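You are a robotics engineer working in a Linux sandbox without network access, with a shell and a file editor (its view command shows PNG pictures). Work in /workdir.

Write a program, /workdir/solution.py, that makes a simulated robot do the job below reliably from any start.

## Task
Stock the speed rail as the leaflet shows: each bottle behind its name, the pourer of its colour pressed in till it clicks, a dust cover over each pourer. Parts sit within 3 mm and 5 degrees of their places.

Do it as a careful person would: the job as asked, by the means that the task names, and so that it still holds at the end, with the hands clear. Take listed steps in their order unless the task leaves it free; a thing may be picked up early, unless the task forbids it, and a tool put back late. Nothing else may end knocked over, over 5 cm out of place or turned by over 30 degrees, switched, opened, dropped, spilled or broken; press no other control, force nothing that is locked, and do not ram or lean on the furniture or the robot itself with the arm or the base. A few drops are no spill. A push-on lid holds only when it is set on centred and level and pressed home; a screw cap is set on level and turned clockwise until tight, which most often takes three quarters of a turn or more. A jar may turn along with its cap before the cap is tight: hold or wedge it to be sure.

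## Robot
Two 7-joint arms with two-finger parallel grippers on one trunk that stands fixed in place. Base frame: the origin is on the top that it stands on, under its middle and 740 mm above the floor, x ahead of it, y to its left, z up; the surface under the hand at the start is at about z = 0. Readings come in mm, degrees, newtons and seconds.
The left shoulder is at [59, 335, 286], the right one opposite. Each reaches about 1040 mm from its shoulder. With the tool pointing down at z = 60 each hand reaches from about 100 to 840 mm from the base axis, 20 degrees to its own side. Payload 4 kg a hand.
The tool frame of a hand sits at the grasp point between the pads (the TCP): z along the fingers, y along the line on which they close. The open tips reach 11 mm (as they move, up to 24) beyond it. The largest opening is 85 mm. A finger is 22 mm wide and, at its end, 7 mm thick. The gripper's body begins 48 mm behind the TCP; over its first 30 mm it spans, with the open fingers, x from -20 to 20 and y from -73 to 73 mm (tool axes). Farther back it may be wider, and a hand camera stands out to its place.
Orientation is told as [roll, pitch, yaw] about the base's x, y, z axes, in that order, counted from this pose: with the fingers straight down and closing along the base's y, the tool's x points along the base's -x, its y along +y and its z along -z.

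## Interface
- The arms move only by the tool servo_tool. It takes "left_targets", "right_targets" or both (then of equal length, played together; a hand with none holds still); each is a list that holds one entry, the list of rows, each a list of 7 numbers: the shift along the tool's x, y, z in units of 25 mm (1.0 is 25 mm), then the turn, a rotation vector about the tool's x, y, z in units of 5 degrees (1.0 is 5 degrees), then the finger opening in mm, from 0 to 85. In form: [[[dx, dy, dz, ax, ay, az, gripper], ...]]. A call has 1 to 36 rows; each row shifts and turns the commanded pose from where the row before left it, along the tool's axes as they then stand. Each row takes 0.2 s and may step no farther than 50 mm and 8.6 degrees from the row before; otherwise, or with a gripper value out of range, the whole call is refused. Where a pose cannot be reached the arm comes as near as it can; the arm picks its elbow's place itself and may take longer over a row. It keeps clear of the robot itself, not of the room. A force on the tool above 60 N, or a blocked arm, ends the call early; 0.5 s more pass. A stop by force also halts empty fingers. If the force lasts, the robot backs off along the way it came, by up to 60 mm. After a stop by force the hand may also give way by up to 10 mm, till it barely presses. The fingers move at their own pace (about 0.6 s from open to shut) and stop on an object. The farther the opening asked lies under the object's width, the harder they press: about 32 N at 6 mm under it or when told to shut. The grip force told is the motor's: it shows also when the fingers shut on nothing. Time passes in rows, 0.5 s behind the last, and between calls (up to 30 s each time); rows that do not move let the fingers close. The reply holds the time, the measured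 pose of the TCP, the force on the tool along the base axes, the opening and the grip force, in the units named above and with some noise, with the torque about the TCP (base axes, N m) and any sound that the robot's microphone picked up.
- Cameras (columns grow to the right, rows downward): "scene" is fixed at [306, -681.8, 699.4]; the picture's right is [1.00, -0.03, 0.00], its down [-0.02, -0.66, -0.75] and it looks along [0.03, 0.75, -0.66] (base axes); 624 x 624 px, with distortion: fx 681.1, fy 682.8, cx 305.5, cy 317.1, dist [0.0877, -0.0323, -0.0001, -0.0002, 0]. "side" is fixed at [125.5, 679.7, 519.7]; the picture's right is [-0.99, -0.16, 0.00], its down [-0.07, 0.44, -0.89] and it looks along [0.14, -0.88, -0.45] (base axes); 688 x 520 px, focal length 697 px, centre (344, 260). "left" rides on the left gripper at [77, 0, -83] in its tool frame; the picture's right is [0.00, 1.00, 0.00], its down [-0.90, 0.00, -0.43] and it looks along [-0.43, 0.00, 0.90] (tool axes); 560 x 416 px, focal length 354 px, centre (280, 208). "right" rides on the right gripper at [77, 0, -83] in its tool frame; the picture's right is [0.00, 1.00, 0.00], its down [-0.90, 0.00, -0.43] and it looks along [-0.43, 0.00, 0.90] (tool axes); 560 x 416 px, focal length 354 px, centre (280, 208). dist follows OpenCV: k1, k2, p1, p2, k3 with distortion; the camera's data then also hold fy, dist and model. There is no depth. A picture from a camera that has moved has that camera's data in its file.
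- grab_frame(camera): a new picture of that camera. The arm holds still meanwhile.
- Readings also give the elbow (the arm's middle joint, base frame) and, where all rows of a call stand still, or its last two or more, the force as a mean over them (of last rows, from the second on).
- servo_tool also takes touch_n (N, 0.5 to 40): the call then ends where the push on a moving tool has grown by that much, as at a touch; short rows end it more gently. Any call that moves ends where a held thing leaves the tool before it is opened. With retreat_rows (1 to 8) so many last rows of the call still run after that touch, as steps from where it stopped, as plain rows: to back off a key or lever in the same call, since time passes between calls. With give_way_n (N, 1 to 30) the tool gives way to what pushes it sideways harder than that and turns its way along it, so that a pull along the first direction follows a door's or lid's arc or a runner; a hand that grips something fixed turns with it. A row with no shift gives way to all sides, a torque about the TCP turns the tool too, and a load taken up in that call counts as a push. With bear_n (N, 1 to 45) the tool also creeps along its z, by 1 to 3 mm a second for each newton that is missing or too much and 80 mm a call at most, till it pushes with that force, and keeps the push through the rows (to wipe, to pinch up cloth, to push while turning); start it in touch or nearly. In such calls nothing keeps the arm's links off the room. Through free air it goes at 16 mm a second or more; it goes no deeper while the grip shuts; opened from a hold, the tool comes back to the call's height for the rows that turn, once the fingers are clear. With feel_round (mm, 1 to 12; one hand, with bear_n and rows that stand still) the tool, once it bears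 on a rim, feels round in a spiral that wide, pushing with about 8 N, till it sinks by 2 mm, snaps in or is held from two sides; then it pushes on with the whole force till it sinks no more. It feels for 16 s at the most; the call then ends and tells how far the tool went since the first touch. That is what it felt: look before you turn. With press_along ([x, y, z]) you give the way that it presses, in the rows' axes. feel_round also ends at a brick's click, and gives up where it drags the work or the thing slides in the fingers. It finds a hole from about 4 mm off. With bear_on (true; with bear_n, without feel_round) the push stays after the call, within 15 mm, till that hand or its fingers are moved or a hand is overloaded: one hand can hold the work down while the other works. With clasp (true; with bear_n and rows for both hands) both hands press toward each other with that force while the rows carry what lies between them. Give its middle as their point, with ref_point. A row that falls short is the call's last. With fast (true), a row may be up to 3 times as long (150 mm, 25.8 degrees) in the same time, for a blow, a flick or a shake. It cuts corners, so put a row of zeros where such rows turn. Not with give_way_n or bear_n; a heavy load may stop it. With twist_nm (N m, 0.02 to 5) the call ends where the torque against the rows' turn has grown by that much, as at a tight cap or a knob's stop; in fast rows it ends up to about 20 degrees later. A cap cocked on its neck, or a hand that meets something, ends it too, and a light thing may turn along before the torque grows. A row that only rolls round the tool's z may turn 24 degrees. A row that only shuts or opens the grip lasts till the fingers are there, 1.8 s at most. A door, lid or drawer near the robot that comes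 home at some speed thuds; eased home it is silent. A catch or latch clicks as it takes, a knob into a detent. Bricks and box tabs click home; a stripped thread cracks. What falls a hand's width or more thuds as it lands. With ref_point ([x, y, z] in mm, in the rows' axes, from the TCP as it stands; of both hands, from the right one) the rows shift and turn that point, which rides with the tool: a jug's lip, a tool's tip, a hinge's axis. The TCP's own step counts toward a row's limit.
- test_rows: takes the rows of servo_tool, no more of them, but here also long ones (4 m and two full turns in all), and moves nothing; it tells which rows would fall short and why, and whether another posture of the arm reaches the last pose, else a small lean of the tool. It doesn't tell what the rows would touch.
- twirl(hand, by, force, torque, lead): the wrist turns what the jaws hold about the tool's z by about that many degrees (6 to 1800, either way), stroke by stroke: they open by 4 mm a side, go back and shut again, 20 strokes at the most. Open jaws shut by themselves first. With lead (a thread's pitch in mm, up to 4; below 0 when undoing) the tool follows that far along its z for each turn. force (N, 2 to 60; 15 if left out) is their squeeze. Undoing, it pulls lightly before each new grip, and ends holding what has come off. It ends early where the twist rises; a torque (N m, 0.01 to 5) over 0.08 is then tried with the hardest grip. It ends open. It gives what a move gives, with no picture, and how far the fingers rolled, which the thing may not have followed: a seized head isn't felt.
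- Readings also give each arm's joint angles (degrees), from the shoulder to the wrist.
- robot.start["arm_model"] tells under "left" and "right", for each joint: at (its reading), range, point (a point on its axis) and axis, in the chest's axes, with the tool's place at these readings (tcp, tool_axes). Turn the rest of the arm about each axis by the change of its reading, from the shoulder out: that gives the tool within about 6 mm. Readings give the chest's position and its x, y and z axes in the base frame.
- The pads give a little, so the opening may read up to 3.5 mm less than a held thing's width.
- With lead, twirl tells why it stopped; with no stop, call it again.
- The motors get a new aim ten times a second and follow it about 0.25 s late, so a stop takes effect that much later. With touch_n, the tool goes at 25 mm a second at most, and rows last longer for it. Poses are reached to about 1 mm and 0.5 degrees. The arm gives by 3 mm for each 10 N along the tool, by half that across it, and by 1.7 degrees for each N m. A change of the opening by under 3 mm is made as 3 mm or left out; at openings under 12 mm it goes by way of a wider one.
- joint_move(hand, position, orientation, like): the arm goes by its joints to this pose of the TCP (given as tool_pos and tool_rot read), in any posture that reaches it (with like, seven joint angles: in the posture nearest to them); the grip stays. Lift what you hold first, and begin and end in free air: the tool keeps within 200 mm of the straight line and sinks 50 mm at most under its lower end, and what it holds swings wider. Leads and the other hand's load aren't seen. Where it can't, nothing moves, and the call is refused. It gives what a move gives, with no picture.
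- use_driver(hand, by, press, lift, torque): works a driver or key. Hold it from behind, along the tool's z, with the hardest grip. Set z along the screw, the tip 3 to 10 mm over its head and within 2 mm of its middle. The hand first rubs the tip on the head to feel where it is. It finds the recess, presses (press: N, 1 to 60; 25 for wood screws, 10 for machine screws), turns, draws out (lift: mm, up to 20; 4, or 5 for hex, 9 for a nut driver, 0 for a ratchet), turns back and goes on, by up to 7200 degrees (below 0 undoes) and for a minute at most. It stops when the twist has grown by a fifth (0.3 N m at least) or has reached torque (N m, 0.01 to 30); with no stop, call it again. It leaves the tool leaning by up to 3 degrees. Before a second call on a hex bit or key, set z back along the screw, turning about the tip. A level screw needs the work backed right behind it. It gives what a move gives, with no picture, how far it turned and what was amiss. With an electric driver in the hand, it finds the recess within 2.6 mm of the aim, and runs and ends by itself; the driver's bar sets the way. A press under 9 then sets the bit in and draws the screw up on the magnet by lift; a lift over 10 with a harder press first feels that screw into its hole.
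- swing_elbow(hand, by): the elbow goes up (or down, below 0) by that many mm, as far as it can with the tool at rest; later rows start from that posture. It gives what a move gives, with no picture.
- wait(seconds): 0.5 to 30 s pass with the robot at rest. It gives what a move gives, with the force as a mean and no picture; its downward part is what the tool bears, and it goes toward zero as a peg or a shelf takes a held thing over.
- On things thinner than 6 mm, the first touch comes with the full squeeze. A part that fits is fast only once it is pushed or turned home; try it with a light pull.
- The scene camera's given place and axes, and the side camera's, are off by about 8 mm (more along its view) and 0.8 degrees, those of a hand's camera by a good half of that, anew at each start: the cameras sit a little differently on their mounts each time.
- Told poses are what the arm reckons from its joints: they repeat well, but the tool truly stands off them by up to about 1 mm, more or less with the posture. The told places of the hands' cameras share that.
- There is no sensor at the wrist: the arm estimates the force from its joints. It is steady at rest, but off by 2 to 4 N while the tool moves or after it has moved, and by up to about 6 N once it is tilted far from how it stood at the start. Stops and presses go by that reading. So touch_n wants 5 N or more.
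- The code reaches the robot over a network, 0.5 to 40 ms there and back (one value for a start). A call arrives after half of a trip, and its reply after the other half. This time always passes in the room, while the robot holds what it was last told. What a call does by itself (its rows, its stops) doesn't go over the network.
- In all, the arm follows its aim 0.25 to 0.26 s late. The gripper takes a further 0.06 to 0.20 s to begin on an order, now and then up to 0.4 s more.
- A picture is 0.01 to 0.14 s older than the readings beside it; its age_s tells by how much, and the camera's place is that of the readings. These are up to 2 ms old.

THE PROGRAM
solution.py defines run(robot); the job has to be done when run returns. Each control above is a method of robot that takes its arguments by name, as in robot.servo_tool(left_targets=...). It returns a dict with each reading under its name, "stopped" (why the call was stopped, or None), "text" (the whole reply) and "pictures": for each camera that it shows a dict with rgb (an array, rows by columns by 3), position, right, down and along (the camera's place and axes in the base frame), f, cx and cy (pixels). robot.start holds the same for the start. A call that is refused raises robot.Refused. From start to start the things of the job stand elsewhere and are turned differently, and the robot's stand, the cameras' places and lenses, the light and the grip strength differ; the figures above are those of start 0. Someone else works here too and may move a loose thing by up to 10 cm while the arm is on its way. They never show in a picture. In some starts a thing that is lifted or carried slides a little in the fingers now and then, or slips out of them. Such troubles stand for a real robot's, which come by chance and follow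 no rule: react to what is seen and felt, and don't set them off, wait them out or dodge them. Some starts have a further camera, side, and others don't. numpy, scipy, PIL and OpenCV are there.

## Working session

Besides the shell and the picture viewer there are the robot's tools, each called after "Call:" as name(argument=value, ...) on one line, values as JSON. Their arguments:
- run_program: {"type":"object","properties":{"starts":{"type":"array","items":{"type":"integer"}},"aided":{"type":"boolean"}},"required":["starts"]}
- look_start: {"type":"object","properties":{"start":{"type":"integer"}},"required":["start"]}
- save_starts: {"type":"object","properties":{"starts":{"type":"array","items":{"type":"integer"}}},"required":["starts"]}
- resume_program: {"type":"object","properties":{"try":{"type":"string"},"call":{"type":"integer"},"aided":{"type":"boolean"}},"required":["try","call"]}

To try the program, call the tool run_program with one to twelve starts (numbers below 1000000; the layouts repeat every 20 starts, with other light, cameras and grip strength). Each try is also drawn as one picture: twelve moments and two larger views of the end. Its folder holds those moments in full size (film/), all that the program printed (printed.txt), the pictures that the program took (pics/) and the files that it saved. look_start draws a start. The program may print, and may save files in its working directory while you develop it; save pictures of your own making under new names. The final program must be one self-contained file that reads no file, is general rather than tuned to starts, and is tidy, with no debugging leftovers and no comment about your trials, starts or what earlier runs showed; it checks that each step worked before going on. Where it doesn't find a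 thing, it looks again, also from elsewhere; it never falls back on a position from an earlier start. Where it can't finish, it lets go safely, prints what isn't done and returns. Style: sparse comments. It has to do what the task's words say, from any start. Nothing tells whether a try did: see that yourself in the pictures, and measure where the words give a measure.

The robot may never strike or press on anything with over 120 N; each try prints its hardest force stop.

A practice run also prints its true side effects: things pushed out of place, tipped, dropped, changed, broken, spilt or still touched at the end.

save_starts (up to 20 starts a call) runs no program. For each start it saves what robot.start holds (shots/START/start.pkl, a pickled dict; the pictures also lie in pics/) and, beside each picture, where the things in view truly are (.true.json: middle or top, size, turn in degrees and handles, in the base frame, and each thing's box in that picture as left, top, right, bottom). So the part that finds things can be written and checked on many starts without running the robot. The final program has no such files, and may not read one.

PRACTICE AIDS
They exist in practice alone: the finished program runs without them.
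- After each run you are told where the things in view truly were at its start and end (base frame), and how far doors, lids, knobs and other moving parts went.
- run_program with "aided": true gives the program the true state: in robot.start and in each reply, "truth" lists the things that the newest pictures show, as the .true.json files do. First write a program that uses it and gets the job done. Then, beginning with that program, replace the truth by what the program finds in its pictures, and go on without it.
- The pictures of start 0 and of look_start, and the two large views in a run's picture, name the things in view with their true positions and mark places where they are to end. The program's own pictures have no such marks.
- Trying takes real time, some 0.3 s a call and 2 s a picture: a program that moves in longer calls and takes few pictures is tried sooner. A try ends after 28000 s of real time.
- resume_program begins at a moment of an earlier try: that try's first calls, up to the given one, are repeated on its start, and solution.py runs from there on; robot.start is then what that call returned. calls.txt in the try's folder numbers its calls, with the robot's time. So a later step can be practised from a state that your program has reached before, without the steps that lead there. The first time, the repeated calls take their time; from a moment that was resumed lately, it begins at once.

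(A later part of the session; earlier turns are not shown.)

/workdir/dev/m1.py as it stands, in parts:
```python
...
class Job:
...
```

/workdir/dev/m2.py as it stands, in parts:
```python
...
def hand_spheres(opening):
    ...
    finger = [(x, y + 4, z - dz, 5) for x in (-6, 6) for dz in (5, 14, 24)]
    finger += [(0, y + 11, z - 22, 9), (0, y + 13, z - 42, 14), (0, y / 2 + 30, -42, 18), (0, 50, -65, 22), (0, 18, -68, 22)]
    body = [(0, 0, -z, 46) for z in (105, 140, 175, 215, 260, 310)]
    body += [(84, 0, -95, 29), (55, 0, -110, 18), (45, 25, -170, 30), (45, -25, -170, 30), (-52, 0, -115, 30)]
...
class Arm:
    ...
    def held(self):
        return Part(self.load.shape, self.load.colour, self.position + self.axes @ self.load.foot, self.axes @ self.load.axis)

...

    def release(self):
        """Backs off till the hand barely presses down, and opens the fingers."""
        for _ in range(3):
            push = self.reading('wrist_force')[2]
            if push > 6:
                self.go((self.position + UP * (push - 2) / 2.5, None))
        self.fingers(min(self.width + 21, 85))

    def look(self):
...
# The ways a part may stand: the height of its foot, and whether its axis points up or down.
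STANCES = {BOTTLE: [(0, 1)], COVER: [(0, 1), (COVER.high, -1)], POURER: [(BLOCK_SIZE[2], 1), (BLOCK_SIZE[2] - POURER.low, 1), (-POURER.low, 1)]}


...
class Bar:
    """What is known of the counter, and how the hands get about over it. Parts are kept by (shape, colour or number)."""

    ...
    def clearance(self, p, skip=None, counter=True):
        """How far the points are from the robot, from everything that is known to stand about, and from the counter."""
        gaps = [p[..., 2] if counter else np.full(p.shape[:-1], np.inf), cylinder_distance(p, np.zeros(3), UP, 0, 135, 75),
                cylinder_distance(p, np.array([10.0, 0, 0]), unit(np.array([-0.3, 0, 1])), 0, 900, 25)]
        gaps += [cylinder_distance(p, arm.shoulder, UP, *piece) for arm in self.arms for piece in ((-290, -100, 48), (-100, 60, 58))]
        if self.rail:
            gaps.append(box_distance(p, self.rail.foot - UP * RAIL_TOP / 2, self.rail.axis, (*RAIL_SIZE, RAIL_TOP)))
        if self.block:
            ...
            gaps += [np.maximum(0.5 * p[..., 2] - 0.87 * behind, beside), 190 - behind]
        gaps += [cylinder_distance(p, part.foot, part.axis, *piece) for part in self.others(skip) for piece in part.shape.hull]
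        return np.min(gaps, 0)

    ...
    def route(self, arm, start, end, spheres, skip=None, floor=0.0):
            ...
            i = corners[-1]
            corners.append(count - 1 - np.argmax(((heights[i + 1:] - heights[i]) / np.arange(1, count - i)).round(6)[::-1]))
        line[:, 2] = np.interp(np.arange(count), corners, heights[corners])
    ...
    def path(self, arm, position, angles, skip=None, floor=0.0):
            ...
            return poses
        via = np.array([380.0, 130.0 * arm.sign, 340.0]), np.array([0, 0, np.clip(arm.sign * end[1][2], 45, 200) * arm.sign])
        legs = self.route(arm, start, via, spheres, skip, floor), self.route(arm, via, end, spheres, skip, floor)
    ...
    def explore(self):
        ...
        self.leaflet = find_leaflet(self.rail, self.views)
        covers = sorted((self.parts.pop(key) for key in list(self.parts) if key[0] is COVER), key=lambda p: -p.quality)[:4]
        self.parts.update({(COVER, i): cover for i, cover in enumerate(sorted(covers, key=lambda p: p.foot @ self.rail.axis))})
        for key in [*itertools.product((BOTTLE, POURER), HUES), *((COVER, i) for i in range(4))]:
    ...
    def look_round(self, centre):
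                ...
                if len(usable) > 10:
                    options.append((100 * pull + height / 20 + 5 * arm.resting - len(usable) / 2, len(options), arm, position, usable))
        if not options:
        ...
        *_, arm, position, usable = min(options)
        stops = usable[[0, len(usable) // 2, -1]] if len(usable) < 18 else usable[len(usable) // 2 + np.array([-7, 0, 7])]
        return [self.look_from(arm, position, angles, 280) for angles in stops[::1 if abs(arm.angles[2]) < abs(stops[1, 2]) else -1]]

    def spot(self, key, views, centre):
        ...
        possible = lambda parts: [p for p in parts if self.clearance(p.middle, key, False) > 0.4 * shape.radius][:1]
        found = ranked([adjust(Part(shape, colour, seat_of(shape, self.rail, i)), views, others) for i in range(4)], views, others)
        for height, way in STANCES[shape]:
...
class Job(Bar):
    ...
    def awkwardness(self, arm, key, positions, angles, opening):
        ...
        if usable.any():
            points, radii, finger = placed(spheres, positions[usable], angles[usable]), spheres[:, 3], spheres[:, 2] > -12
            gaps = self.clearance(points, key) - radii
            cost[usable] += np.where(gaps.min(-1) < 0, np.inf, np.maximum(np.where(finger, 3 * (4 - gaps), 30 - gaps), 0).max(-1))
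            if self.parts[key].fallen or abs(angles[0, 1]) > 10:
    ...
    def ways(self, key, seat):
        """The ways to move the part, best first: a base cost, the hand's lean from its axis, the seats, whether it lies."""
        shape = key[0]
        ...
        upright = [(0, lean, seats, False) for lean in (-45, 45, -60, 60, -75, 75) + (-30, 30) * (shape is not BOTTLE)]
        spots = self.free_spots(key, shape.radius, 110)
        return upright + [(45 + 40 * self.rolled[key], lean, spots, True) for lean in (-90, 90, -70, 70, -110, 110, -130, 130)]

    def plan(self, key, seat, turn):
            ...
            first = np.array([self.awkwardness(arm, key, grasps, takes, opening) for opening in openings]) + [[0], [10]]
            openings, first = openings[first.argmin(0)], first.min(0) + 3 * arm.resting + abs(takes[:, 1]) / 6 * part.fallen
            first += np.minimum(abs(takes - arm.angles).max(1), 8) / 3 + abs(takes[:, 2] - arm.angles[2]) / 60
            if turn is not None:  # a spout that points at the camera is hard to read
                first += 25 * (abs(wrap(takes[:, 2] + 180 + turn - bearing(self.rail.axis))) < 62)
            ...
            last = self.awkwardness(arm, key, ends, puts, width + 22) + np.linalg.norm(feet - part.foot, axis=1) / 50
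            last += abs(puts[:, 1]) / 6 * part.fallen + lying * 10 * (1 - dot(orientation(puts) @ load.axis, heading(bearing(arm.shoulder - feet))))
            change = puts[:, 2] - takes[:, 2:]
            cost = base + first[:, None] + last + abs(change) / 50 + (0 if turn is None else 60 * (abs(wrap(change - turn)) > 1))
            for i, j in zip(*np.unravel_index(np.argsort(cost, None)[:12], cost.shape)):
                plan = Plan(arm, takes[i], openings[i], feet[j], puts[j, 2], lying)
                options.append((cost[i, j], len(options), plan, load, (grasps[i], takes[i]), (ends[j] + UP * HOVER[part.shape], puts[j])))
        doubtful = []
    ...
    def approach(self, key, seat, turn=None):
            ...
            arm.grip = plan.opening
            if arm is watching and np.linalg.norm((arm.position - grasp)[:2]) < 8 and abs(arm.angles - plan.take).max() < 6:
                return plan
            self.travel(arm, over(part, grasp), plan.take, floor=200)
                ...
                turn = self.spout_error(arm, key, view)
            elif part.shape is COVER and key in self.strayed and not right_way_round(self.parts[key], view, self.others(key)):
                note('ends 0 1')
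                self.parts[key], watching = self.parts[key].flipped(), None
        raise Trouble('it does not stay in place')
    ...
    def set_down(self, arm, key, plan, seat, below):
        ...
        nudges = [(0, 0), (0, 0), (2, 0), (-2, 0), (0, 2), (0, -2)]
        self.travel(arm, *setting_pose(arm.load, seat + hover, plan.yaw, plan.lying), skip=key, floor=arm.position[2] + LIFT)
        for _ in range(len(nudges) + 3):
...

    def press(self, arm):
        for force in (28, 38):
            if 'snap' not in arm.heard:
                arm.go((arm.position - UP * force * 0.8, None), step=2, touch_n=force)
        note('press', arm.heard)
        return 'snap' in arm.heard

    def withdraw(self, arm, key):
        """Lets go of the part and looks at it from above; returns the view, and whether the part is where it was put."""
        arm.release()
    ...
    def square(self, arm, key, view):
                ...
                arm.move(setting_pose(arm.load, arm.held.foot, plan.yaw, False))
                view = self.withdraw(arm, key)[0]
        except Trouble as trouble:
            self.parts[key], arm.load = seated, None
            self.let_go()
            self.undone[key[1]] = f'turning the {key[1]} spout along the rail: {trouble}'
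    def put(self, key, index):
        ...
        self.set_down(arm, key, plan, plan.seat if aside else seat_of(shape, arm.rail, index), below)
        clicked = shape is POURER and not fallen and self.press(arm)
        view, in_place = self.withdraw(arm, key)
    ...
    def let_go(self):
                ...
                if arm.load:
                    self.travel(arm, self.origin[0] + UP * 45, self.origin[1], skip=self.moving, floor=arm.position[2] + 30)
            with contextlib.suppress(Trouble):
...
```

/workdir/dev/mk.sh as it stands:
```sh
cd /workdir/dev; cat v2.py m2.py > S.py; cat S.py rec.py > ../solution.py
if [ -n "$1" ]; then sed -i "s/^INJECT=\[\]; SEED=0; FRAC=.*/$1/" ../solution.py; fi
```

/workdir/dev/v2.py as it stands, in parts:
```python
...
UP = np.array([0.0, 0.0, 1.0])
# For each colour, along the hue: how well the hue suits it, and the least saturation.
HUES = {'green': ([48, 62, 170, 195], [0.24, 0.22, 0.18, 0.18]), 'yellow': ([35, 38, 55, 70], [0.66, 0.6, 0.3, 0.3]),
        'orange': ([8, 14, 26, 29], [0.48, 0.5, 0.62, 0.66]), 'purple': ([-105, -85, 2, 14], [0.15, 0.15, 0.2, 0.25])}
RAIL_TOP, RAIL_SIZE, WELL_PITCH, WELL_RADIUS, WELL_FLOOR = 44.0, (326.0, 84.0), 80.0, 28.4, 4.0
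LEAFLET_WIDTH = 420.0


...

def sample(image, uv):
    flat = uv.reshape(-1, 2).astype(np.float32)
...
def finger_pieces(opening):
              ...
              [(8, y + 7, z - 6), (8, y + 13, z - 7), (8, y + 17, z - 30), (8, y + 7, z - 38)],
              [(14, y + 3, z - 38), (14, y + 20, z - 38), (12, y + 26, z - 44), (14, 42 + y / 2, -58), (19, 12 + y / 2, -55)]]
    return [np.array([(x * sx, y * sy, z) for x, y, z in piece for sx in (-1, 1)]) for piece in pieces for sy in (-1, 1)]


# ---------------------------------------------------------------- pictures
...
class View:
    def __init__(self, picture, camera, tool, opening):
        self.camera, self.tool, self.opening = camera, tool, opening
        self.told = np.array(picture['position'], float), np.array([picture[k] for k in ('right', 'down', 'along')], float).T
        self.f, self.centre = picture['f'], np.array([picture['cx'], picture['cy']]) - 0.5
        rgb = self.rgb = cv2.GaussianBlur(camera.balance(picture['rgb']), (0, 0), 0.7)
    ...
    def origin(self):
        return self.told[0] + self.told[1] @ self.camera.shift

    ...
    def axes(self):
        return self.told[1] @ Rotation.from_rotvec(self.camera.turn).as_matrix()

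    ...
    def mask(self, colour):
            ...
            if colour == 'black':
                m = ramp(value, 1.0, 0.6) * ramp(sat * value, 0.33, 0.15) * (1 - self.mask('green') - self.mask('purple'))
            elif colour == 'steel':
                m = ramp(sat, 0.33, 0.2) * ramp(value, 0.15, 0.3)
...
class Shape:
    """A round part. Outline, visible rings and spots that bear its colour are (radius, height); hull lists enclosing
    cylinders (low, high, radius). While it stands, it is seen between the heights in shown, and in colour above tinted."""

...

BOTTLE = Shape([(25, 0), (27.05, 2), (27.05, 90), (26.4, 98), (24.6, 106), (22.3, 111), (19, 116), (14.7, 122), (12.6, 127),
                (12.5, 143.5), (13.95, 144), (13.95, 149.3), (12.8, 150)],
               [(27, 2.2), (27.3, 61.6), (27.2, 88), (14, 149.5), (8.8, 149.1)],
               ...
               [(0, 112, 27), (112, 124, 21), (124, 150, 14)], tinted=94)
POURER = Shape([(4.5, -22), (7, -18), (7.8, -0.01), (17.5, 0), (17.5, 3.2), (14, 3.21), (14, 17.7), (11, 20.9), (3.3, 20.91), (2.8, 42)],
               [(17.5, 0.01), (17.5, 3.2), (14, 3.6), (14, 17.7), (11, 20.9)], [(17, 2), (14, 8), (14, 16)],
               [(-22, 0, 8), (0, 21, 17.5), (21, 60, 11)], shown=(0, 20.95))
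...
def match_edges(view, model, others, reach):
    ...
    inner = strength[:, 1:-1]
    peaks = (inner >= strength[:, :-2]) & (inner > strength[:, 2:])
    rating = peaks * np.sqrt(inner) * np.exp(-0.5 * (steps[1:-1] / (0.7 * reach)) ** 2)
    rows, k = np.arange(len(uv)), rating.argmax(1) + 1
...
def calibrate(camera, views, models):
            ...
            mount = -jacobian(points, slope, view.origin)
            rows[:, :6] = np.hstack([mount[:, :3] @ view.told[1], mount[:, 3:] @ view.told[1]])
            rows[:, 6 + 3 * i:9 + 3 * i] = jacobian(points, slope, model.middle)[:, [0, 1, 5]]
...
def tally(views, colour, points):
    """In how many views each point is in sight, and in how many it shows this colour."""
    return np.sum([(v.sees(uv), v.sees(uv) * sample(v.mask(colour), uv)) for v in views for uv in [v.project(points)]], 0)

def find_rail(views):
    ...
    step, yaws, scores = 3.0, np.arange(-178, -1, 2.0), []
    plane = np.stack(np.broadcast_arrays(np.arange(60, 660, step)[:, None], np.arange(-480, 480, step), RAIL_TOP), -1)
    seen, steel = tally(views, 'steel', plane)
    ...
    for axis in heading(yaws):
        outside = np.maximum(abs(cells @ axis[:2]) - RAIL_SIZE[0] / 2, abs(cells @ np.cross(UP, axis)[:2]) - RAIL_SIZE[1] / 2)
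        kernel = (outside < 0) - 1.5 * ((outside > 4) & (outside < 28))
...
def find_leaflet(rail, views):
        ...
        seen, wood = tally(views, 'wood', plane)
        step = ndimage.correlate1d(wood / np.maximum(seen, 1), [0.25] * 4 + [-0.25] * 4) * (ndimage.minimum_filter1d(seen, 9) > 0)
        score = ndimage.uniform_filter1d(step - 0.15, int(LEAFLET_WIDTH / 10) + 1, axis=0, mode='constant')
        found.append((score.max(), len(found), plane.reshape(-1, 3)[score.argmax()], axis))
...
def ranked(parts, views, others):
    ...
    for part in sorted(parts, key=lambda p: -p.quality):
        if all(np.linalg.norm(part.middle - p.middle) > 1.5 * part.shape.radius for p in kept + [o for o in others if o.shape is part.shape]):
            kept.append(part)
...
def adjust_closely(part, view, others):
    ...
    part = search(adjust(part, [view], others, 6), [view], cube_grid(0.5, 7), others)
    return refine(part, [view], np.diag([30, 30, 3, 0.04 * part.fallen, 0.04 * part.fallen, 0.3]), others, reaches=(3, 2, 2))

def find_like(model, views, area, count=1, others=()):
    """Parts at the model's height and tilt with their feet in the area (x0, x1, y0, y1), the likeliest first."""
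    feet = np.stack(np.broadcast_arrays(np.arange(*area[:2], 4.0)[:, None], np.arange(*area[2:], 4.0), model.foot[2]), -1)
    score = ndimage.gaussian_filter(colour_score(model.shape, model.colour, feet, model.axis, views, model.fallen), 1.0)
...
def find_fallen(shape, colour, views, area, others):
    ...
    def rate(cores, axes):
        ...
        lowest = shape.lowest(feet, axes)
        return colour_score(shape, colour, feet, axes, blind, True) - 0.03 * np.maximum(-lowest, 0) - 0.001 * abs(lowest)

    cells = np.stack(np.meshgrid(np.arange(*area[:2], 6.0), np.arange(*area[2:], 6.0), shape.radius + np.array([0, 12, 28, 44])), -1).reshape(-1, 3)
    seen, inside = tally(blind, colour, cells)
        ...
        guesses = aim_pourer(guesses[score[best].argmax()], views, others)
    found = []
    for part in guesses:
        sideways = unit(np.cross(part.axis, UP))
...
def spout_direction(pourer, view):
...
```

```bash
cd /workdir/dev; cat > tidy.py <<'E'
def edit(name, pairs):
    s=open(name.replace('.py','_c.py')).read()
    for a,b in pairs:
        assert s.count(a)==1,(name,s.count(a),a)
        s=s.replace(a,b)
    open(name,'w').write(s)
edit('v2.py',[
("""HUES = {'green': ([48, 62, 170, 195], [0.24, 0.22, 0.18, 0.18]), 'yellow': ([35, 38, 55, 70], [0.66, 0.6, 0.3, 0.3]),
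        'orange': ([8, 14, 26, 29], [0.48, 0.5, 0.62, 0.66]), 'purple': ([-105, -85, 2, 14], [0.15, 0.15, 0.2, 0.25])}
""","""HUES = {'green': ([48, 62, 170, 195], [0.24, 0.22, 0.18, 0.18]),
        'yellow': ([35, 38, 55, 70], [0.66, 0.6, 0.3, 0.3]),
        'orange': ([8, 14, 26, 29], [0.48, 0.5, 0.62, 0.66]),
        'purple': ([-105, -85, 2, 14], [0.15, 0.15, 0.2, 0.25])}
"""),
("# For each colour, along the hue: how well the hue suits it, and the least saturation.","# For each colour: the hues at which it fades in and out, and the least saturation at each of them."),
("""(12, y + 26, z - 44), (14, 42 + y / 2, -58), (19, 12 + y / 2, -55)]]
    return [np.array([(x * sx, y * sy, z) for x, y, z in piece for sx in (-1, 1)]) for piece in pieces for sy in (-1, 1)]""",
"""(12, y + 26, z - 44),
               (14, 42 + y / 2, -58), (19, 12 + y / 2, -55)]]
    return [np.array([(x * sx, y * sy, z) for x, y, z in piece for sx in (-1, 1)])
            for piece in pieces for sy in (-1, 1)]"""),
("""        self.told = np.array(picture['position'], float), np.array([picture[k] for k in ('right', 'down', 'along')], float).T
""","""        self.told_origin = np.array(picture['position'], float)
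        self.told_axes = np.array([picture[k] for k in ('right', 'down', 'along')], float).T
"""),
("return self.told[0] + self.told[1] @ self.camera.shift","return self.told_origin + self.told_axes @ self.camera.shift"),
("return self.told[1] @ Rotation","return self.told_axes @ Rotation"),
("[mount[:, :3] @ view.told[1], mount[:, 3:] @ view.told[1]]","[mount[:, :3] @ view.told_axes, mount[:, 3:] @ view.told_axes]"),
("""0.33, 0.15) * (1 - self.mask('green') - self.mask('purple'))""","""0.33, 0.15)
                m *= 1 - self.mask('green') - self.mask('purple')"""),
('''    """A round part. Outline, visible rings and spots that bear its colour are (radius, height); hull lists enclosing
    cylinders (low, high, radius). While it stands, it is seen between the heights in shown, and in colour above tinted."""''',
'''    """A round part. Outline, visible rings and spots that bear its colour are (radius, height); hull lists enclosing
    cylinders (low, high, radius). Standing, it is seen between the heights in shown, and in colour above tinted."""'''),
("""(19, 116), (14.7, 122), (12.6, 127),
                (12.5, 143.5),""","""(19, 116), (14.7, 122),
                (12.6, 127), (12.5, 143.5),"""),
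("""(14, 17.7), (11, 20.9), (3.3, 20.91), (2.8, 42)],""","""(14, 17.7), (11, 20.9),
                (3.3, 20.91), (2.8, 42)],"""),
("""    peaks = (inner >= strength[:, :-2]) & (inner > strength[:, 2:])
    rating = peaks *""","""    crests = (inner >= strength[:, :-2]) & (inner > strength[:, 2:])
    rating = crests *"""),
("""    return np.sum([(v.sees(uv), v.sees(uv) * sample(v.mask(colour), uv)) for v in views for uv in [v.project(points)]], 0)""",
"""    pixels = [(view, view.project(points)) for view in views]
    return np.sum([(view.sees(uv), view.sees(uv) * sample(view.mask(colour), uv)) for view, uv in pixels], 0)"""),
("""        outside = np.maximum(abs(cells @ axis[:2]) - RAIL_SIZE[0] / 2, abs(cells @ np.cross(UP, axis)[:2]) - RAIL_SIZE[1] / 2)""",
"""        outside = (abs(cells @ np.array([axis, np.cross(UP, axis)])[:, :2].T) - np.array(RAIL_SIZE) / 2).max(-1)"""),
("""[0.25] * 4 + [-0.25] * 4) * (ndimage.minimum_filter1d(seen, 9) > 0)""","""[0.25] * 4 + [-0.25] * 4)
        step *= ndimage.minimum_filter1d(seen, 9) > 0"""),
("""        if all(np.linalg.norm(part.middle - p.middle) > 1.5 * part.shape.radius for p in kept + [o for o in others if o.shape is part.shape]):""",
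"""        rivals = kept + [other for other in others if other.shape is part.shape]
        if all(np.linalg.norm(part.middle - rival.middle) > 1.5 * part.shape.radius for rival in rivals):"""),
("""    return refine(part, [view], np.diag([30, 30, 3, 0.04 * part.fallen, 0.04 * part.fallen, 0.3]), others, reaches=(3, 2, 2))""",
"""    freedom = np.diag([30, 30, 3, 0.04 * part.fallen, 0.04 * part.fallen, 0.3])
    return refine(part, [view], freedom, others, reaches=(3, 2, 2))"""),
("""def sample(image, uv):""","""def lattice(xs, ys, zs):
    return np.stack(np.meshgrid(xs, ys, zs, indexing='ij'), -1).squeeze()


def sample(image, uv):"""),
("""    plane = np.stack(np.broadcast_arrays(np.arange(60, 660, step)[:, None], np.arange(-480, 480, step), RAIL_TOP), -1)""",
"""    plane = lattice(np.arange(60, 660, step), np.arange(-480, 480, step), RAIL_TOP)"""),
("""    feet = np.stack(np.broadcast_arrays(np.arange(*area[:2], 4.0)[:, None], np.arange(*area[2:], 4.0), model.foot[2]), -1)""",
"""    feet = lattice(np.arange(*area[:2], 4.0), np.arange(*area[2:], 4.0), model.foot[2])"""),
("""        return colour_score(shape, colour, feet, axes, blind, True) - 0.03 * np.maximum(-lowest, 0) - 0.001 * abs(lowest)""",
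"""        unlikely = 0.03 * np.maximum(-lowest, 0) + 0.001 * abs(lowest)
        return colour_score(shape, colour, feet, axes, blind, True) - unlikely"""),
("""    cells = np.stack(np.meshgrid(np.arange(*area[:2], 6.0), np.arange(*area[2:], 6.0), shape.radius + np.array([0, 12, 28, 44])), -1).reshape(-1, 3)""",
"""    heights = shape.radius + np.array([0, 12, 28, 44])
    cells = lattice(np.arange(*area[:2], 6.0), np.arange(*area[2:], 6.0), heights).reshape(-1, 3)"""),
("""        tip, vent = Part(TIP, 'steel', spout.at(SPOUT.high), spout.axis), Part(VENT, 'steel', pourer.at(23.7) - 7.5 * way)""",
"""        tip = Part(TIP, 'steel', spout.at(SPOUT.high), spout.axis)
        vent = Part(VENT, 'steel', pourer.at(23.7) - 7.5 * way)"""),
("""np.r_[10 * z, 0, 0, 0], np.r_[0, 0, 0, 0.04 / step ** 1.5 * y]]).T""","""np.r_[10 * z, 0, 0, 0],
                        np.r_[0, 0, 0, 0.04 / step ** 1.5 * y]]).T"""),
])
edit('m2.py',[
("""(0, y / 2 + 30, -42, 18), (0, 50, -65, 22), (0, 18, -68, 22)]""","""(0, y / 2 + 30, -42, 18),
               (0, 50, -65, 22), (0, 18, -68, 22)]"""),
("""        return Part(self.load.shape, self.load.colour, self.position + self.axes @ self.load.foot, self.axes @ self.load.axis)""",
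"""        load = self.load
        return Part(load.shape, load.colour, self.position + self.axes @ load.foot, self.axes @ load.axis)"""),
("""STANCES = {BOTTLE: [(0, 1)], COVER: [(0, 1), (COVER.high, -1)], POURER: [""","""STANCES = {BOTTLE: [(0, 1)], COVER: [(0, 1), (COVER.high, -1)],
           POURER: ["""),
('''"""What is known of the counter, and how the hands get about over it. Parts are kept by (shape, colour or number)."""''',
'''"""What is known of the counter, and how the hands get about. A part's key is (shape, colour or number)."""'''),
('''"""How far the points are from the robot, from everything that is known to stand about, and from the counter."""
        gaps = [p[..., 2] if counter else np.full(p.shape[:-1], np.inf), cylinder_distance(p, np.zeros(3), UP, 0, 135, 75),
                cylinder_distance(p, np.array([10.0, 0, 0]), unit(np.array([-0.3, 0, 1])), 0, 900, 25)]
        gaps += [cylinder_distance(p, arm.shoulder, UP, *piece) for arm in self.arms for piece in ((-290, -100, 48), (-100, 60, 58))]''',
'''"""How far the points are from the robot, from everything that is known to stand about, and from the counter."""
        gaps = [p[..., 2]] if counter else []
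        gaps += [cylinder_distance(p, np.zeros(3), UP, 0, 135, 75),
                 cylinder_distance(p, np.array([10.0, 0, 0]), unit(np.array([-0.3, 0, 1])), 0, 900, 25)]
        gaps += [cylinder_distance(p, arm.shoulder, UP, *piece)
                 for arm in self.arms for piece in ((-290, -100, 48), (-100, 60, 58))]'''),
("""*piece) for part in self.others(skip) for piece in part.shape.hull]""","""*piece)
                 for part in self.others(skip) for piece in part.shape.hull]"""),
("""            corners.append(count - 1 - np.argmax(((heights[i + 1:] - heights[i]) / np.arange(1, count - i)).round(6)[::-1]))""",
"""            slopes = (heights[i + 1:] - heights[i]) / np.arange(1, count - i)
            corners.append(count - 1 - np.argmax(slopes.round(6)[::-1]))"""),
("""        via = np.array([380.0, 130.0 * arm.sign, 340.0]), np.array([0, 0, np.clip(arm.sign * end[1][2], 45, 200) * arm.sign])""",
"""        yaw = np.clip(arm.sign * end[1][2], 45, 200) * arm.sign
        via = np.array([380.0, 130.0 * arm.sign, 340.0]), np.array([0, 0, yaw])"""),
("""        found = []
        for model, count in [(Part(shape, colour, UP * z), 1) for shape, z in ((BOTTLE, 0), (POURER, BLOCK_SIZE[2])) for colour in HUES] + [(Part(COVER, 'black', UP * 0), 4)]:
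            found +=""","""        found = []
        for shape, colour in [*itertools.product((BOTTLE, POURER), HUES), (COVER, 'black')]:
            model, count = Part(shape, colour, UP * STANCES[shape][0][0]), 4 if shape is COVER else 1
            found +="""),
("""        covers = sorted((self.parts.pop(key) for key in list(self.parts) if key[0] is COVER), key=lambda p: -p.quality)[:4]
        self.parts.update({(COVER, i): cover for i, cover in enumerate(sorted(covers, key=lambda p: p.foot @ self.rail.axis))})""",
"""        covers = [self.parts.pop(key) for key in list(self.parts) if key[0] is COVER]
        covers = sorted(sorted(covers, key=lambda p: -p.quality)[:4], key=lambda p: p.foot @ self.rail.axis)
        self.parts.update({(COVER, i): cover for i, cover in enumerate(covers)})"""),
("""                    options.append((100 * pull + height / 20 + 5 * arm.resting - len(usable) / 2, len(options), arm, position, usable))""",
"""                    cost = 100 * pull + height / 20 + 5 * arm.resting - len(usable) / 2
                    options.append((cost, len(options), arm, position, usable))"""),
("""        stops = usable[[0, len(usable) // 2, -1]] if len(usable) < 18 else usable[len(usable) // 2 + np.array([-7, 0, 7])]
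        return [self.look_from(arm, position, angles, 280) for angles in stops[::1 if abs(arm.angles[2]) < abs(stops[1, 2]) else -1]]""",
"""        half = len(usable) // 2
        stops = usable[[0, half, -1] if half < 9 else [half - 7, half, half + 7]]
        order = 1 if abs(arm.angles[2]) < abs(stops[1, 2]) else -1
        return [self.look_from(arm, position, angles, 280) for angles in stops[::order]]"""),
("""        found = ranked([adjust(Part(shape, colour, seat_of(shape, self.rail, i)), views, others) for i in range(4)], views, others)""",
"""        seated = [Part(shape, colour, seat_of(shape, self.rail, i)) for i in range(4)]
        found = ranked([adjust(part, views, others) for part in seated], views, others)"""),
("""            points, radii, finger = placed(spheres, positions[usable], angles[usable]), spheres[:, 3], spheres[:, 2] > -12
""","""            points = placed(spheres, positions[usable], angles[usable])
            radii, finger = spheres[:, 3], spheres[:, 2] > -12
"""),
("""            cost[usable] += np.where(gaps.min(-1) < 0, np.inf, np.maximum(np.where(finger, 3 * (4 - gaps), 30 - gaps), 0).max(-1))""",
"""            tightness = np.maximum(np.where(finger, 3 * (4 - gaps), 30 - gaps), 0).max(-1)
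            cost[usable] += np.where(gaps.min(-1) < 0, np.inf, tightness)"""),
('''"""The ways to move the part, best first: a base cost, the hand's lean from its axis, the seats, whether it lies."""''',
'''"""The ways to move the part, best first: base cost, the hand's lean from its axis, seats, whether it lies."""'''),
("""        spots = self.free_spots(key, shape.radius, 110)
        return upright + [(45 + 40 * self.rolled[key], lean, spots, True)""","""        spots, base = self.free_spots(key, shape.radius, 110), 45 + 40 * self.rolled[key]
        return upright + [(base, lean, spots, True)"""),
("""            openings, first = openings[first.argmin(0)], first.min(0) + 3 * arm.resting + abs(takes[:, 1]) / 6 * part.fallen
""","""            openings, first = openings[first.argmin(0)], first.min(0)
            first += 3 * arm.resting + abs(takes[:, 1]) / 6 * part.fallen
"""),
("""            last += abs(puts[:, 1]) / 6 * part.fallen + lying * 10 * (1 - dot(orientation(puts) @ load.axis, heading(bearing(arm.shoulder - feet))))""",
"""            last += abs(puts[:, 1]) / 6 * part.fallen
            last += lying * 10 * (1 - dot(orientation(puts) @ load.axis, heading(bearing(arm.shoulder - feet))))"""),
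("""abs(change) / 50 + (0 if turn is None else 60 * (abs(wrap(change - turn)) > 1))""","""abs(change) / 50
            if turn is not None:
                cost += 60 * (abs(wrap(change - turn)) > 1)"""),
("""                options.append((cost[i, j], len(options), plan, load, (grasps[i], takes[i]), (ends[j] + UP * HOVER[part.shape], puts[j])))""",
"""                start, end = (grasps[i], takes[i]), (ends[j] + UP * HOVER[part.shape], puts[j])
                options.append((cost[i, j], len(options), plan, load, start, end))"""),
("""            if arm is watching and np.linalg.norm((arm.position - grasp)[:2]) < 8 and abs(arm.angles - plan.take).max() < 6:
""","""            there = np.linalg.norm((arm.position - grasp)[:2]) < 8 and abs(arm.angles - plan.take).max() < 6
            if arm is watching and there:
"""),
("""            elif part.shape is COVER and key in self.strayed and not right_way_round(self.parts[key], view, self.others(key)):
                note('ends 0 1')
                self.parts[key], watching = self.parts[key].flipped(), None""",
"""            elif part.shape is COVER and key in self.strayed:
                if not right_way_round(self.parts[key], view, self.others(key)):
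                    note('ends 0 1')
                    self.parts[key], watching = self.parts[key].flipped(), None"""),
("""        self.travel(arm, *setting_pose(arm.load, seat + hover, plan.yaw, plan.lying), skip=key, floor=arm.position[2] + LIFT)""",
"""        self.travel(arm, *setting_pose(arm.load, seat + hover, plan.yaw, plan.lying), key, arm.position[2] + LIFT)"""),
('''"""Lets go of the part and looks at it from above; returns the view, and whether the part is where it was put."""''',
'''"""Lets go of the part and looks at it from above; returns the view, and whether it is where it was put."""'''),
("""self.origin[1], skip=self.moving, floor=arm.position[2] + 30)""","""self.origin[1], self.moving, arm.position[2] + 30)"""),
("""    def press(self, arm):
        for force in (28, 38):
            if 'snap' not in arm.heard:
                arm.go((arm.position - UP * force * 0.8, None), step=2, touch_n=force)
        note('press', arm.heard)
        return 'snap' in arm.heard

""",""),
("""    def release(self):""",'''    def press(self):
        """Pushes the held part down till it clicks; tells whether it did."""
        for force in (28, 38):
            if 'snap' not in self.heard:
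                self.go((self.position - UP * force * 0.8, None), step=2, touch_n=force)
        note('press', self.heard)
        return 'snap' in self.heard

    def release(self):'''),
("not fallen and self.press(arm)","not fallen and arm.press()"),
("""            for _ in range(3):
                turn = self.spout_error(arm, key, view)
                note('spout', turn)
                if abs(turn) < 3.2:
                    break
""","""            for allowed in (2.6, 3.2, 3.2):
                turn = self.spout_error(arm, key, view)
                note('spout', turn)
                if abs(turn) < allowed:
                    return
"""),
("""                view = self.withdraw(arm, key)[0]
""","""                view = self.withdraw(arm, key)[0]
            if abs(self.spout_error(arm, key, view)) > 4:
                raise Trouble('it does not follow the fingers')
"""),
])
E
python tidy.py && sh mk.sh && awk 'length>120 && !/note\(/ {print FILENAME":"FNR": "$0}' v2.py m2.py
cat > fin.py <<'E'
import re
s=open('v2.py').read()+open('m2.py').read()
s=re.sub(r'def note\(\*words\):\n.*\n\n\n','',s)
s=re.sub(r'^ *note\(.*\n','',s,flags=re.M)
assert 'note(' not in s
compile(s,'solution.py','exec')
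open('../solution.py','w').write(s); open('final.py','w').write(s)
print(len(s.splitlines()))
E
python fin.py; grep -n '#' ../solution.py; grep -n -B3 -A3 -- '--- arms' ../solution.py
```

```text
m2.py:4:     print(*[np.round(np.float64(w), 2).tolist() if isinstance(w, (np.ndarray, np.floating, float)) else w for w in words], file=open('notes.log', 'a'))
1454
13:# For each colour: the hues at which it fades in and out, and the least saturation at each of them.
79:# ---------------------------------------------------------------- pictures
170:# ---------------------------------------------------------------- models
304:# ---------------------------------------------------------------- fitting models to pictures
459:# ---------------------------------------------------------------- finding things
678:# ---------------------------------------------------------------- arms
854:# ---------------------------------------------------------------- the bar
858:SEEN = 0.36  # the least share of a part's edges that a picture must bear out
860:# The ways a part may stand: the height of its foot, and whether its axis points up or down.
1119:# ---------------------------------------------------------------- the job
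1125:# How to move a part: the hand, its angles and opening for taking it, and where, at what yaw and how it is set down.
1213:            if turn is not None:  # a spout that points at the camera is hard to read
1431:            for index in 2 * places:  # a second round for parts that others were in the way of
675-    return max(fits)[2]
676-
677-
678:# ---------------------------------------------------------------- arms
679-
680-UPPER_ARM, FOREARM, WRIST_TO_TCP = 420.8, 314.3, 309.5
681-
```

```bash
cd /workdir/dev; sh mk.sh "INJECT=['bottle','pourer','dust cover','twist']; SEED=7; FRAC=(0.1,0.9)"; grep -n '^INJECT' ../solution.py
```

```text
1483:INJECT=['bottle','pourer','dust cover','twist']; SEED=7; FRAC=(0.1,0.9)
```

Call:
run_program(starts=[22,41,33,35], aided=true)

```text
start 22: the program ran to its end; ended at 721 s after 433 calls; force stops 0; side effects: none; picture: runs/022_start22/film.png
truly, at the start (base frame, mm): green house bottle middle [481.0, -227.0, 75.0], turned -118.0 degrees; dust cover middle [457.0, 123.0, 32.0], turned 171.0 degrees; yellow house bottle middle [319.0, 233.0, 75.0], turned -123.0 degrees; dust cover middle [471.0, 16.0, 32.0], turned 131.0 degrees; orange house bottle middle [188.0, -150.0, 75.0], turned -108.0 degrees; dust cover middle [459.0, -66.0, 32.0], turned -74.0 degrees; purple house bottle middle [475.0, 203.0, 75.0], turned -115.0 degrees; dust cover middle [500.0, -156.0, 32.0], turned -87.0 degrees; green pourer middle [207.0, 11.0, 49.0], turned -67.0 degrees; yellow pourer middle [245.0, 137.0, 49.0], turned -2.0 degrees; orange pourer middle [188.0, -53.0, 49.0], turned 63.0 degrees; purple pourer middle [226.0, 74.0, 49.0], turned 128.0 degrees; purple straw middle [415.0, 375.0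, 88.0], turned -90.0 degrees; purple straw middle [370.0, 375.0, 88.0], turned -90.0 degrees; purple straw middle [325.0, 375.0, 88.0], turned -90.0 degrees; straw block middle [370.0, 375.0, 24.0], turned 0.0 degrees
truly, at the end (base frame, mm): green house bottle middle [359.0, 111.0, 79.0], turned -137.0 degrees; dust cover middle [275.0, 266.0, 18.0], turned 161.0 degrees; yellow house bottle middle [400.0, -5.0, 70.0], turned -131.0 degrees; dust cover middle [471.0, 16.0, 32.0], turned 131.0 degrees; orange house bottle middle [359.0, -50.0, 79.0], turned 83.0 degrees; dust cover middle [359.0, -51.0, 189.0], turned -59.0 degrees; purple house bottle middle [360.0, -131.0, 79.0], turned -106.0 degrees; dust cover middle [360.0, -131.0, 189.0], turned -88.0 degrees; green pourer middle [359.0, 111.0, 173.0], turned -90.0 degrees; yellow pourer middle [245.0, 137.0, 49.0], turned -2.0 degrees; orange pourer middle [359.0, -50.0, 173.0], turned -91.0 degrees; purple pourer middle [360.0, -131.0, 173.0], turned -90.0 degrees; purple straw middle [325.0, 375.0, 88.0], turned -90.0 degrees; purple straw middle [370.0, 375.0, 88.0], turned -90.0 degrees; ice cone middle [300.0, 480.0, 54.0], turned -90.0 degrees; purple straw middle [415.0, 375.0, 88.0], turned -90.0 degrees
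Not done: the yellow place from its bottle on: no hand has room to take it
Not done: the green place from its dust cover on: it is not where it was put

start 41: the program ran to its end; ended at 673 s after 400 calls; force stops 0; side effects: none; picture: runs/022_start41/film.png
truly, at the start (base frame, mm): green house bottle middle [410.0, -321.0, 75.0], turned 22.0 degrees; dust cover middle [422.0, 53.0, 32.0], turned -153.0 degrees; yellow house bottle middle [200.0, 168.0, 75.0], turned -95.0 degrees; dust cover middle [443.0, -36.0, 32.0], turned -96.0 degrees; orange house bottle middle [285.0, -338.0, 75.0], turned 144.0 degrees; dust cover middle [425.0, -109.0, 32.0], turned -95.0 degrees; purple house bottle middle [415.0, 164.0, 75.0], turned -85.0 degrees; dust cover middle [413.0, -223.0, 32.0], turned -75.0 degrees; green pourer middle [171.0, -118.0, 49.0], turned -39.0 degrees; yellow pourer middle [147.0, 12.0, 49.0], turned 26.0 degrees; orange pourer middle [183.0, -183.0, 49.0], turned 91.0 degrees; purple pourer middle [159.0, -53.0, 49.0], turned 156.0 degrees; purple straw middle [365.0, 325.0, 88.0], turned -90.0 degrees; leaflet middle [582.0, -64.0, 133.0], turned -88.0 degrees; purple straw middle [320.0, 325.0, 88.0], turned -90.0 degrees; purple straw middle [275.0, 325.0, 88.0], turned -90.0 degrees
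truly, at the end (base frame, mm): green house bottle middle [309.0, 60.0, 79.0], turned 5.0 degrees; dust cover middle [309.0, 60.0, 189.0], turned -152.0 degrees; yellow house bottle middle [310.0, -21.0, 79.0], turned -16.0 degrees; dust cover middle [310.0, -21.0, 189.0], turned -96.0 degrees; orange house bottle middle [310.0, -100.0, 79.0], turned -26.0 degrees; dust cover middle [403.0, -280.0, 32.0], turned 39.0 degrees; purple house bottle middle [311.0, -181.0, 79.0], turned -77.0 degrees; dust cover middle [311.0, -181.0, 189.0], turned -59.0 degrees; green pourer middle [309.0, 60.0, 173.0], turned -90.0 degrees; yellow pourer middle [310.0, -21.0, 173.0], turned -90.0 degrees; orange pourer middle [310.0, -100.0, 173.0], turned -90.0 degrees; purple pourer middle [311.0, -181.0, 173.0], turned -90.0 degrees; purple straw middle [275.0, 325.0, 88.0], turned -90.0 degrees; purple straw middle [320.0, 325.0, 88.0], turned -90.0 degrees; ice cone middle [250.0, 430.0, 54.0], turned -90.0 degrees; purple straw middle [365.0, 325.0, 88.0], turned -90.0 degrees
Not done: the orange place from its dust cover on: it is not where it was put

start 33: the program ran to its end; ended at 566 s after 341 calls; force stops 0; side effects: none; picture: runs/022_start33/film.png
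truly, at the start (base frame, mm): green house bottle middle [390.0, -314.0, 75.0], turned -83.0 degrees; dust cover middle [453.0, 134.0, 32.0], turned -87.0 degrees; yellow house bottle middle [305.0, 235.0, 75.0], turned -6.0 degrees; dust cover middle [451.0, 13.0, 32.0], turned -50.0 degrees; orange house bottle middle [197.0, -260.0, 75.0], turned -76.0 degrees; dust cover middle [443.0, -47.0, 32.0], turned -85.0 degrees; purple house bottle middle [425.0, 280.0, 75.0], turned -90.0 degrees; dust cover middle [474.0, -129.0, 32.0], turned -169.0 degrees; green pourer middle [228.0, 22.0, 49.0], turned -42.0 degrees; yellow pourer middle [209.0, 152.0, 49.0], turned 23.0 degrees; orange pourer middle [237.0, -44.0, 49.0], turned 88.0 degrees; purple pourer middle [218.0, 87.0, 49.0], turned 153.0 degrees; leaflet middle [634.0, -29.0, 133.0], turned -92.0 degrees; purple straw middle [415.0, 375.0, 88.0], turned -90.0 degrees; purple straw middle [370.0, 375.0, 88.0], turned -90.0 degrees; purple straw middle [325.0, 375.0, 88.0], turned -90.0 degrees
truly, at the end (base frame, mm): green house bottle middle [360.0, 110.0, 79.0], turned -97.0 degrees; dust cover middle [360.0, 111.0, 189.0], turned -87.0 degrees; yellow house bottle middle [359.0, 29.0, 79.0], turned 74.0 degrees; dust cover middle [359.0, 29.0, 189.0], turned -50.0 degrees; orange house bottle middle [359.0, -51.0, 79.0], turned -73.0 degrees; dust cover middle [359.0, -51.0, 189.0], turned -84.0 degrees; purple house bottle middle [361.0, -129.0, 79.0], turned -80.0 degrees; dust cover middle [361.0, -129.0, 189.0], turned -168.0 degrees; green pourer middle [360.0, 110.0, 173.0], turned -89.0 degrees; orange pourer middle [359.0, -51.0, 173.0], turned -89.0 degrees; purple pourer middle [361.0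, -129.0, 173.0], turned -89.0 degrees; purple straw middle [325.0, 375.0, 88.0], turned -90.0 degrees; purple straw middle [370.0, 375.0, 88.0], turned -90.0 degrees; ice cone middle [300.0, 480.0, 54.0], turned -90.0 degrees; purple straw middle [415.0, 375.0, 88.0], turned -90.0 degrees; ice cone middle [390.0, 480.0, 54.0], turned -20.0 degrees

start 35: the program ran to its end; ended at 825 s after 398 calls; force stops 0; side effects: none; picture: runs/022_start35/film.png
truly, at the start (base frame, mm): green house bottle middle [479.0, -292.0, 75.0], turned -17.0 degrees; dust cover middle [485.0, 83.0, 32.0], turned -1.0 degrees; yellow house bottle middle [302.0, 237.0, 75.0], turned -121.0 degrees; dust cover middle [457.0, -22.0, 32.0], turned -91.0 degrees; orange house bottle middle [362.0, -345.0, 75.0], turned -61.0 degrees; dust cover middle [487.0, -95.0, 32.0], turned -57.0 degrees; purple house bottle middle [402.0, 209.0, 75.0], turned -32.0 degrees; dust cover middle [453.0, -188.0, 32.0], turned 163.0 degrees; green pourer middle [210.0, -100.0, 49.0], turned -55.0 degrees; yellow pourer middle [221.0, 32.0, 49.0], turned 10.0 degrees; orange pourer middle [205.0, -166.0, 49.0], turned 75.0 degrees; purple pourer middle [215.0, -34.0, 49.0], turned 140.0 degrees; purple straw middle [415.0, 325.0, 88.0], turned -90.0 degrees; purple straw middle [370.0, 325.0, 88.0], turned -90.0 degrees; leaflet middle [638.0, -69.0, 133.0], turned -87.0 degrees; purple straw middle [325.0, 325.0, 88.0], turned -90.0 degrees
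truly, at the end (base frame, mm): green house bottle middle [360.0, 59.0, 79.0], turned -17.0 degrees; dust cover middle [485.0, 83.0, 32.0], turned -1.0 degrees; yellow house bottle middle [360.0, -21.0, 79.0], turned -58.0 degrees; dust cover middle [359.0, -22.0, 189.0], turned -91.0 degrees; orange house bottle middle [359.0, -99.0, 79.0], turned 129.0 degrees; dust cover middle [359.0, -100.0, 189.0], turned -57.0 degrees; purple house bottle middle [401.0, 284.0, 47.0], turned -15.0 degrees; dust cover middle [453.0, -188.0, 32.0], turned 163.0 degrees; green pourer middle [289.0, 53.0, 13.0], turned 3.0 degrees; yellow pourer middle [360.0, -21.0, 173.0], turned -91.0 degrees; orange pourer middle [359.0, -99.0, 173.0], turned -90.0 degrees; purple pourer middle [215.0, -34.0, 49.0], turned 140.0 degrees; purple straw middle [329.0, 339.0, 88.0], turned -87.0 degrees; ice cone middle [300.0, 431.0, 54.0], turned -89.0 degrees; purple straw middle [370.0, 346.0, 88.0], turned -87.0 degrees; purple straw middle [416.0, 361.0, 88.0], turned -91.0 degrees
Not done: the purple place from its bottle on: the fingers met something
Not done: the green place from its pourer on: no hand has room to take it
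```

```bash
cd /workdir/dev; python end.py '022_*'; cat t33.py t34.py t26.py nl.sh dv.py
```

```text
022_start22 Not done: the yellow place from its bottle on: no hand has room to take it
Not done: the green place from its dust cover on: it is not where it was put

  [explore] s(476,203,75) t0 q0.9 s(474,204,75) t0 q0.57 
  [bottle yellow] I14 s(409,-14,72) t86 q0.85 T:no hand has room to take i s(409,-14,73) t86 q0.85 T:no hand has room to take i s(409,-14,73) t86 q0.85 
  [bottle yellow] T:no hand has room to take i s(411,-11,71) t92 q0.59 s(409,-11,72) t86 q0.78 T:no hand has room to take i s(409,-11,72) t86 q0.79 
  [pourer green] spout -18.87 I1 ok spout -12.87 ok 
  [pourer orange] spout -170.87 ok 
  [pourer purple] spout 7.76 ok 
  [cover green] I11 s(456,121,17) t90 q0.84 pr0/0L ok T:it is not where it was put s(313,292,17) t90 q0.91 pr0/0L FLIP pr0/0L FLIP pr0/0L FLIP pr0/0L FLIP pr0/0L ok T:it is not where it was put s(283,274,16) t90 q0.86 
  [cover green] pr0/0L ok pr0/0L ok T:it is not where it was put s(267,276,17) t90 q0.89 pr0/0L ok pr0/0L ok pr0/0L ok T:it is not where it was put s(276,265,16) t90 q0.92
022_start33 

  [bottle orange] I4 s(222,-225,75) t0 q0.8 ok 
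  [pourer green] spout -16.1 ok 
  [pourer yellow] spout 80.9 ok 
  [pourer orange] I7 s(143,1,14) t103 q0.84 s(145,1,14) t104 q0.89 pr-29/75 ok 
  [pourer purple] spout 8.9 ok 
  [cover orange] I7 s(446,-48,32) t0 q0.7 ok
022_start35 Not done: the purple place from its bottle on: the fingers met something
Not done: the green place from its pourer on: no hand has room to take it

  [bottle purple] I3 s(402,285,47) t72 q0.75 s(402,284,47) t73 q0.73 pl28/-45 T:the fingers met something s(402,284,47) t74 q0.71 pl29/-45 T:the fingers met something s(402,284,47) t72 q0.73 
  [bottle purple] pl27/-45 T:the fingers met something s(402,284,47) t72 q0.74 pl27/-45 T:the fingers met something s(402,284,46) t73 q0.73 
  [pourer green] I6 s(288,44,15) t106 q0.81 T:no hand has room to take i s(288,44,15) t105 q0.83 T:no hand has room to take i s(288,44,15) t105 q0.79 
  [pourer yellow] spout 77.73 ok 
  [pourer orange] spout -169.87 ok 
  [pourer green] T:no hand has room to take i s(287,44,13) t105 q0.87 s(287,44,13) t104 q0.79 T:no hand has room to take i s(287,43,17) t95 q0.68 
  [cover yellow] I7 s(440,-28,16) t91 q0.72 T:no hand has room to take i s(439,-28,15) t90 q0.69 T:no hand has room to take i s(440,-28,15) t89 q0.69 
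  [cover yellow] pr19/20L FLIP pr-19/-20L FLIP pr19/20L FLIP pr-19/-20L s(440,-27,16) t92 q0.78 pr22/20L FLIP pr-22/-20L FLIP pr22/20L ok T:it is not where it was put s(256,202,17) t90 q0.84 pr45/-45 U pr45/-45 ok
022_start41 Not done: the orange place from its dust cover on: it is not where it was put

  [bottle green] I4 s(399,-277,75) t0 q0.8 ok 
  [pourer green] spout -15.08 ok 
  [pourer yellow] spout 78.92 I6 ok spout 34.92 ok 
  [pourer orange] spout -168.08 ok 
  [pourer purple] spout 7.92 ok 
  [cover orange] I12 s(440,-196,16) t90 q0.87 s(438,-194,14) t90 q0.73 T:no hand has room to take i s(438,-195,15) t90 q0.72 T:no hand has room to take i s(438,-195,15) t90 q0.72 
  [cover orange] pr-45/45 s(446,-192,16) t91 q0.77 pr-19/-20L ok T:it is not where it was put s(380,-362,14) t90 q0.81 pr-20/-20L s(430,-305,15) t91 q0.82 pr-46/45 ok T:it is not where it was put s(402,-280,32) t0 q0.69
from dv import *
import S
from t8 import cams_of
# crops round a named part: RUN NAME from count
ims=[]
for a in sys.argv[1:]:
  run,name,n0,cnt=a.split(':');cams=cams_of(run);k=0
  for r in frames(run):
    T=[t for t in r['truth'] if name in t['name']]
    if r['n']<int(n0) or not T or k>=int(cnt):continue
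    v=mkview(S,r,cams[r['cam']]);t=min(T,key=lambda t:np.linalg.norm(np.array(t['centre'])[:2]-v.tool[0][:2]))
    c=np.array(t['centre'],float);u=v.project(c);s=np.linalg.norm(c-v.origin)*2.6/354
    M=np.float32([[s,0,160-s*u[0]],[0,s,160-s*u[1]]]);im=cv2.warpAffine(v.raw,M,(320,320),flags=cv2.INTER_CUBIC)
    cv2.putText(im,f"{run[-2:]} {r['n']}",(4,18),0,.6,(255,0,0),2);ims.append(im);k+=1
mont(ims,4,'/tmp/a.png',1)
from dv import *
import S
from t8 import cams_of
# crops round a point: RUN:x,y,z:n0:count[:maxdist]
ims=[]
for a in sys.argv[1:]:
  run,p,n0,cnt,*md=a.split(':');cams=cams_of(run);k=0;c=np.array(eval(p),float)
  for r in frames(run):
    if r['n']<int(n0) or k>=int(cnt):continue
    v=mkview(S,r,cams[r['cam']])
    u=v.project(c);d=np.linalg.norm(c-v.origin)
    if not v.sees(u[None])[0] or md and d>float(md[0]):continue
    s=d*2.2/354
    M=np.float32([[s,0,150-s*u[0]],[0,s,150-s*u[1]]]);im=cv2.warpAffine(v.raw,M,(300,300),flags=cv2.INTER_CUBIC)
    im=np.uint8(255*(im/255)**.7)
    t=min(r['truth'],key=lambda t:np.linalg.norm(t['centre']-c))
    cv2.putText(im,f"{run[-2:]} {r['n']} d{d:.0f} t{t['tilt']}",(4,18),0,.6,(255,0,0),2);ims.append(im);k+=1
mont(ims,4,'/tmp/a.png',1)
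from dv import *
run,name=sys.argv[1],sys.argv[2];last=None
for r in frames(run):
    h=r['cam'];st=r['state']
    for t in r['truth']:
        if name in t['name']:
            cur=(tuple(t['centre']),t['yaw'],t['tilt'])
            if cur!=last and np.linalg.norm(np.array(t['centre'])[:2]-st[h+'_tool_pos'][:2])<(60 if 'cover' in name else 999): print(r['n'],h[0],*cur,'tool',st[h+'_tool_pos'],st[h+'_tool_rot'][2],st[h+'_width']);last=cur
cat /workdir/runs/$1/notes.log | python -c "
import sys,re
for l in sys.stdin: print(re.sub(r'(\d+\.\d\d)\d+',r'\1',l.rstrip()).replace('.0,',',').replace('.0]',']').replace(', ',','))" | cut -c1-${3:-100} | awk '/^==/{printf "\n"}{printf "%s | ",$0}' | sed -n "${2:-1,99}p" ; echo
import pickle,glob,numpy as np,cv2,time,sys
from mk import *
np.set_printoptions(precision=2,suppress=True,linewidth=200)
def frames(pat):
    d=sorted(glob.glob(f'/workdir/runs/{pat}'))[-1]
    out=[]
    for f in sorted(glob.glob(d+'/f0*.pkl')):
        r=pickle.load(open(f,'rb')); r['n']=int(f[-8:-4]); out.append(r)
    return out
def mkview(S,r,cam): 
    st=r['state'];h=r['cam'];v=S.View(r['pic'],cam,(np.array(st[h+'_tool_pos']),ori(*st[h+'_tool_rot'])),st[h+'_width']); v.raw=r['pic']['rgb']; v.rec=r; return v
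def draw(S,v,models,scale=2,others=()):
    im=cv2.resize(v.raw,None,fx=scale,fy=scale,interpolation=cv2.INTER_CUBIC)
    cs,_=cv2.findContours((v.open<.5).astype(np.uint8),cv2.RETR_LIST,cv2.CHAIN_APPROX_SIMPLE)
    cv2.drawContours(im,[c*scale for c in cs],-1,(0,255,0),1)
    for m in models:
        if m is None: continue
        _,uv,_,_=S.model_edges(v,m,[o for o in others if o is not m])
        for u in (uv+.5)*scale-.5: cv2.circle(im,(int(round(u[0])),int(round(u[1]))),0 if scale<3 else 1,(0,255,255) if getattr(m,'colour','')else(255,0,0),-1)
    return im
def true_parts(S,T):
    out=[]
    for t in T:
        n=t['name']; c=n.split()[0]
        if t['tilt']>2: continue
        if 'bottle' in n: out.append(S.Part(S.BOTTLE,c,[*t['centre'][:2],t['foot_top_z'][0]]))
        elif n.endswith('pourer'): out.append(S.Part(S.POURER,c,[*t['centre'][:2],t['foot_top_z'][0]+22])); out[-1].yaw=t['yaw']
        elif 'cover' in n: out.append(S.Part(S.COVER,'black',[*t['centre'][:2],t['foot_top_z'][0]]))
    return out

from scipy.spatial.transform import Rotation as Rot
def ori(r=0,p=0,y=0): return Rot.from_euler('xyz',[r,p,y],degrees=True).as_matrix()@np.diag([-1.,1.,-1.])
def old(run,n):
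    r=pickle.load(open(f'/workdir/runs/{run}/{n}.pkl','rb')); c=list(r['pictures'])[0]
    return dict(cam=c,pic=r['pictures'][c],truth=r['truth'],state=r['state'],n=n)
```

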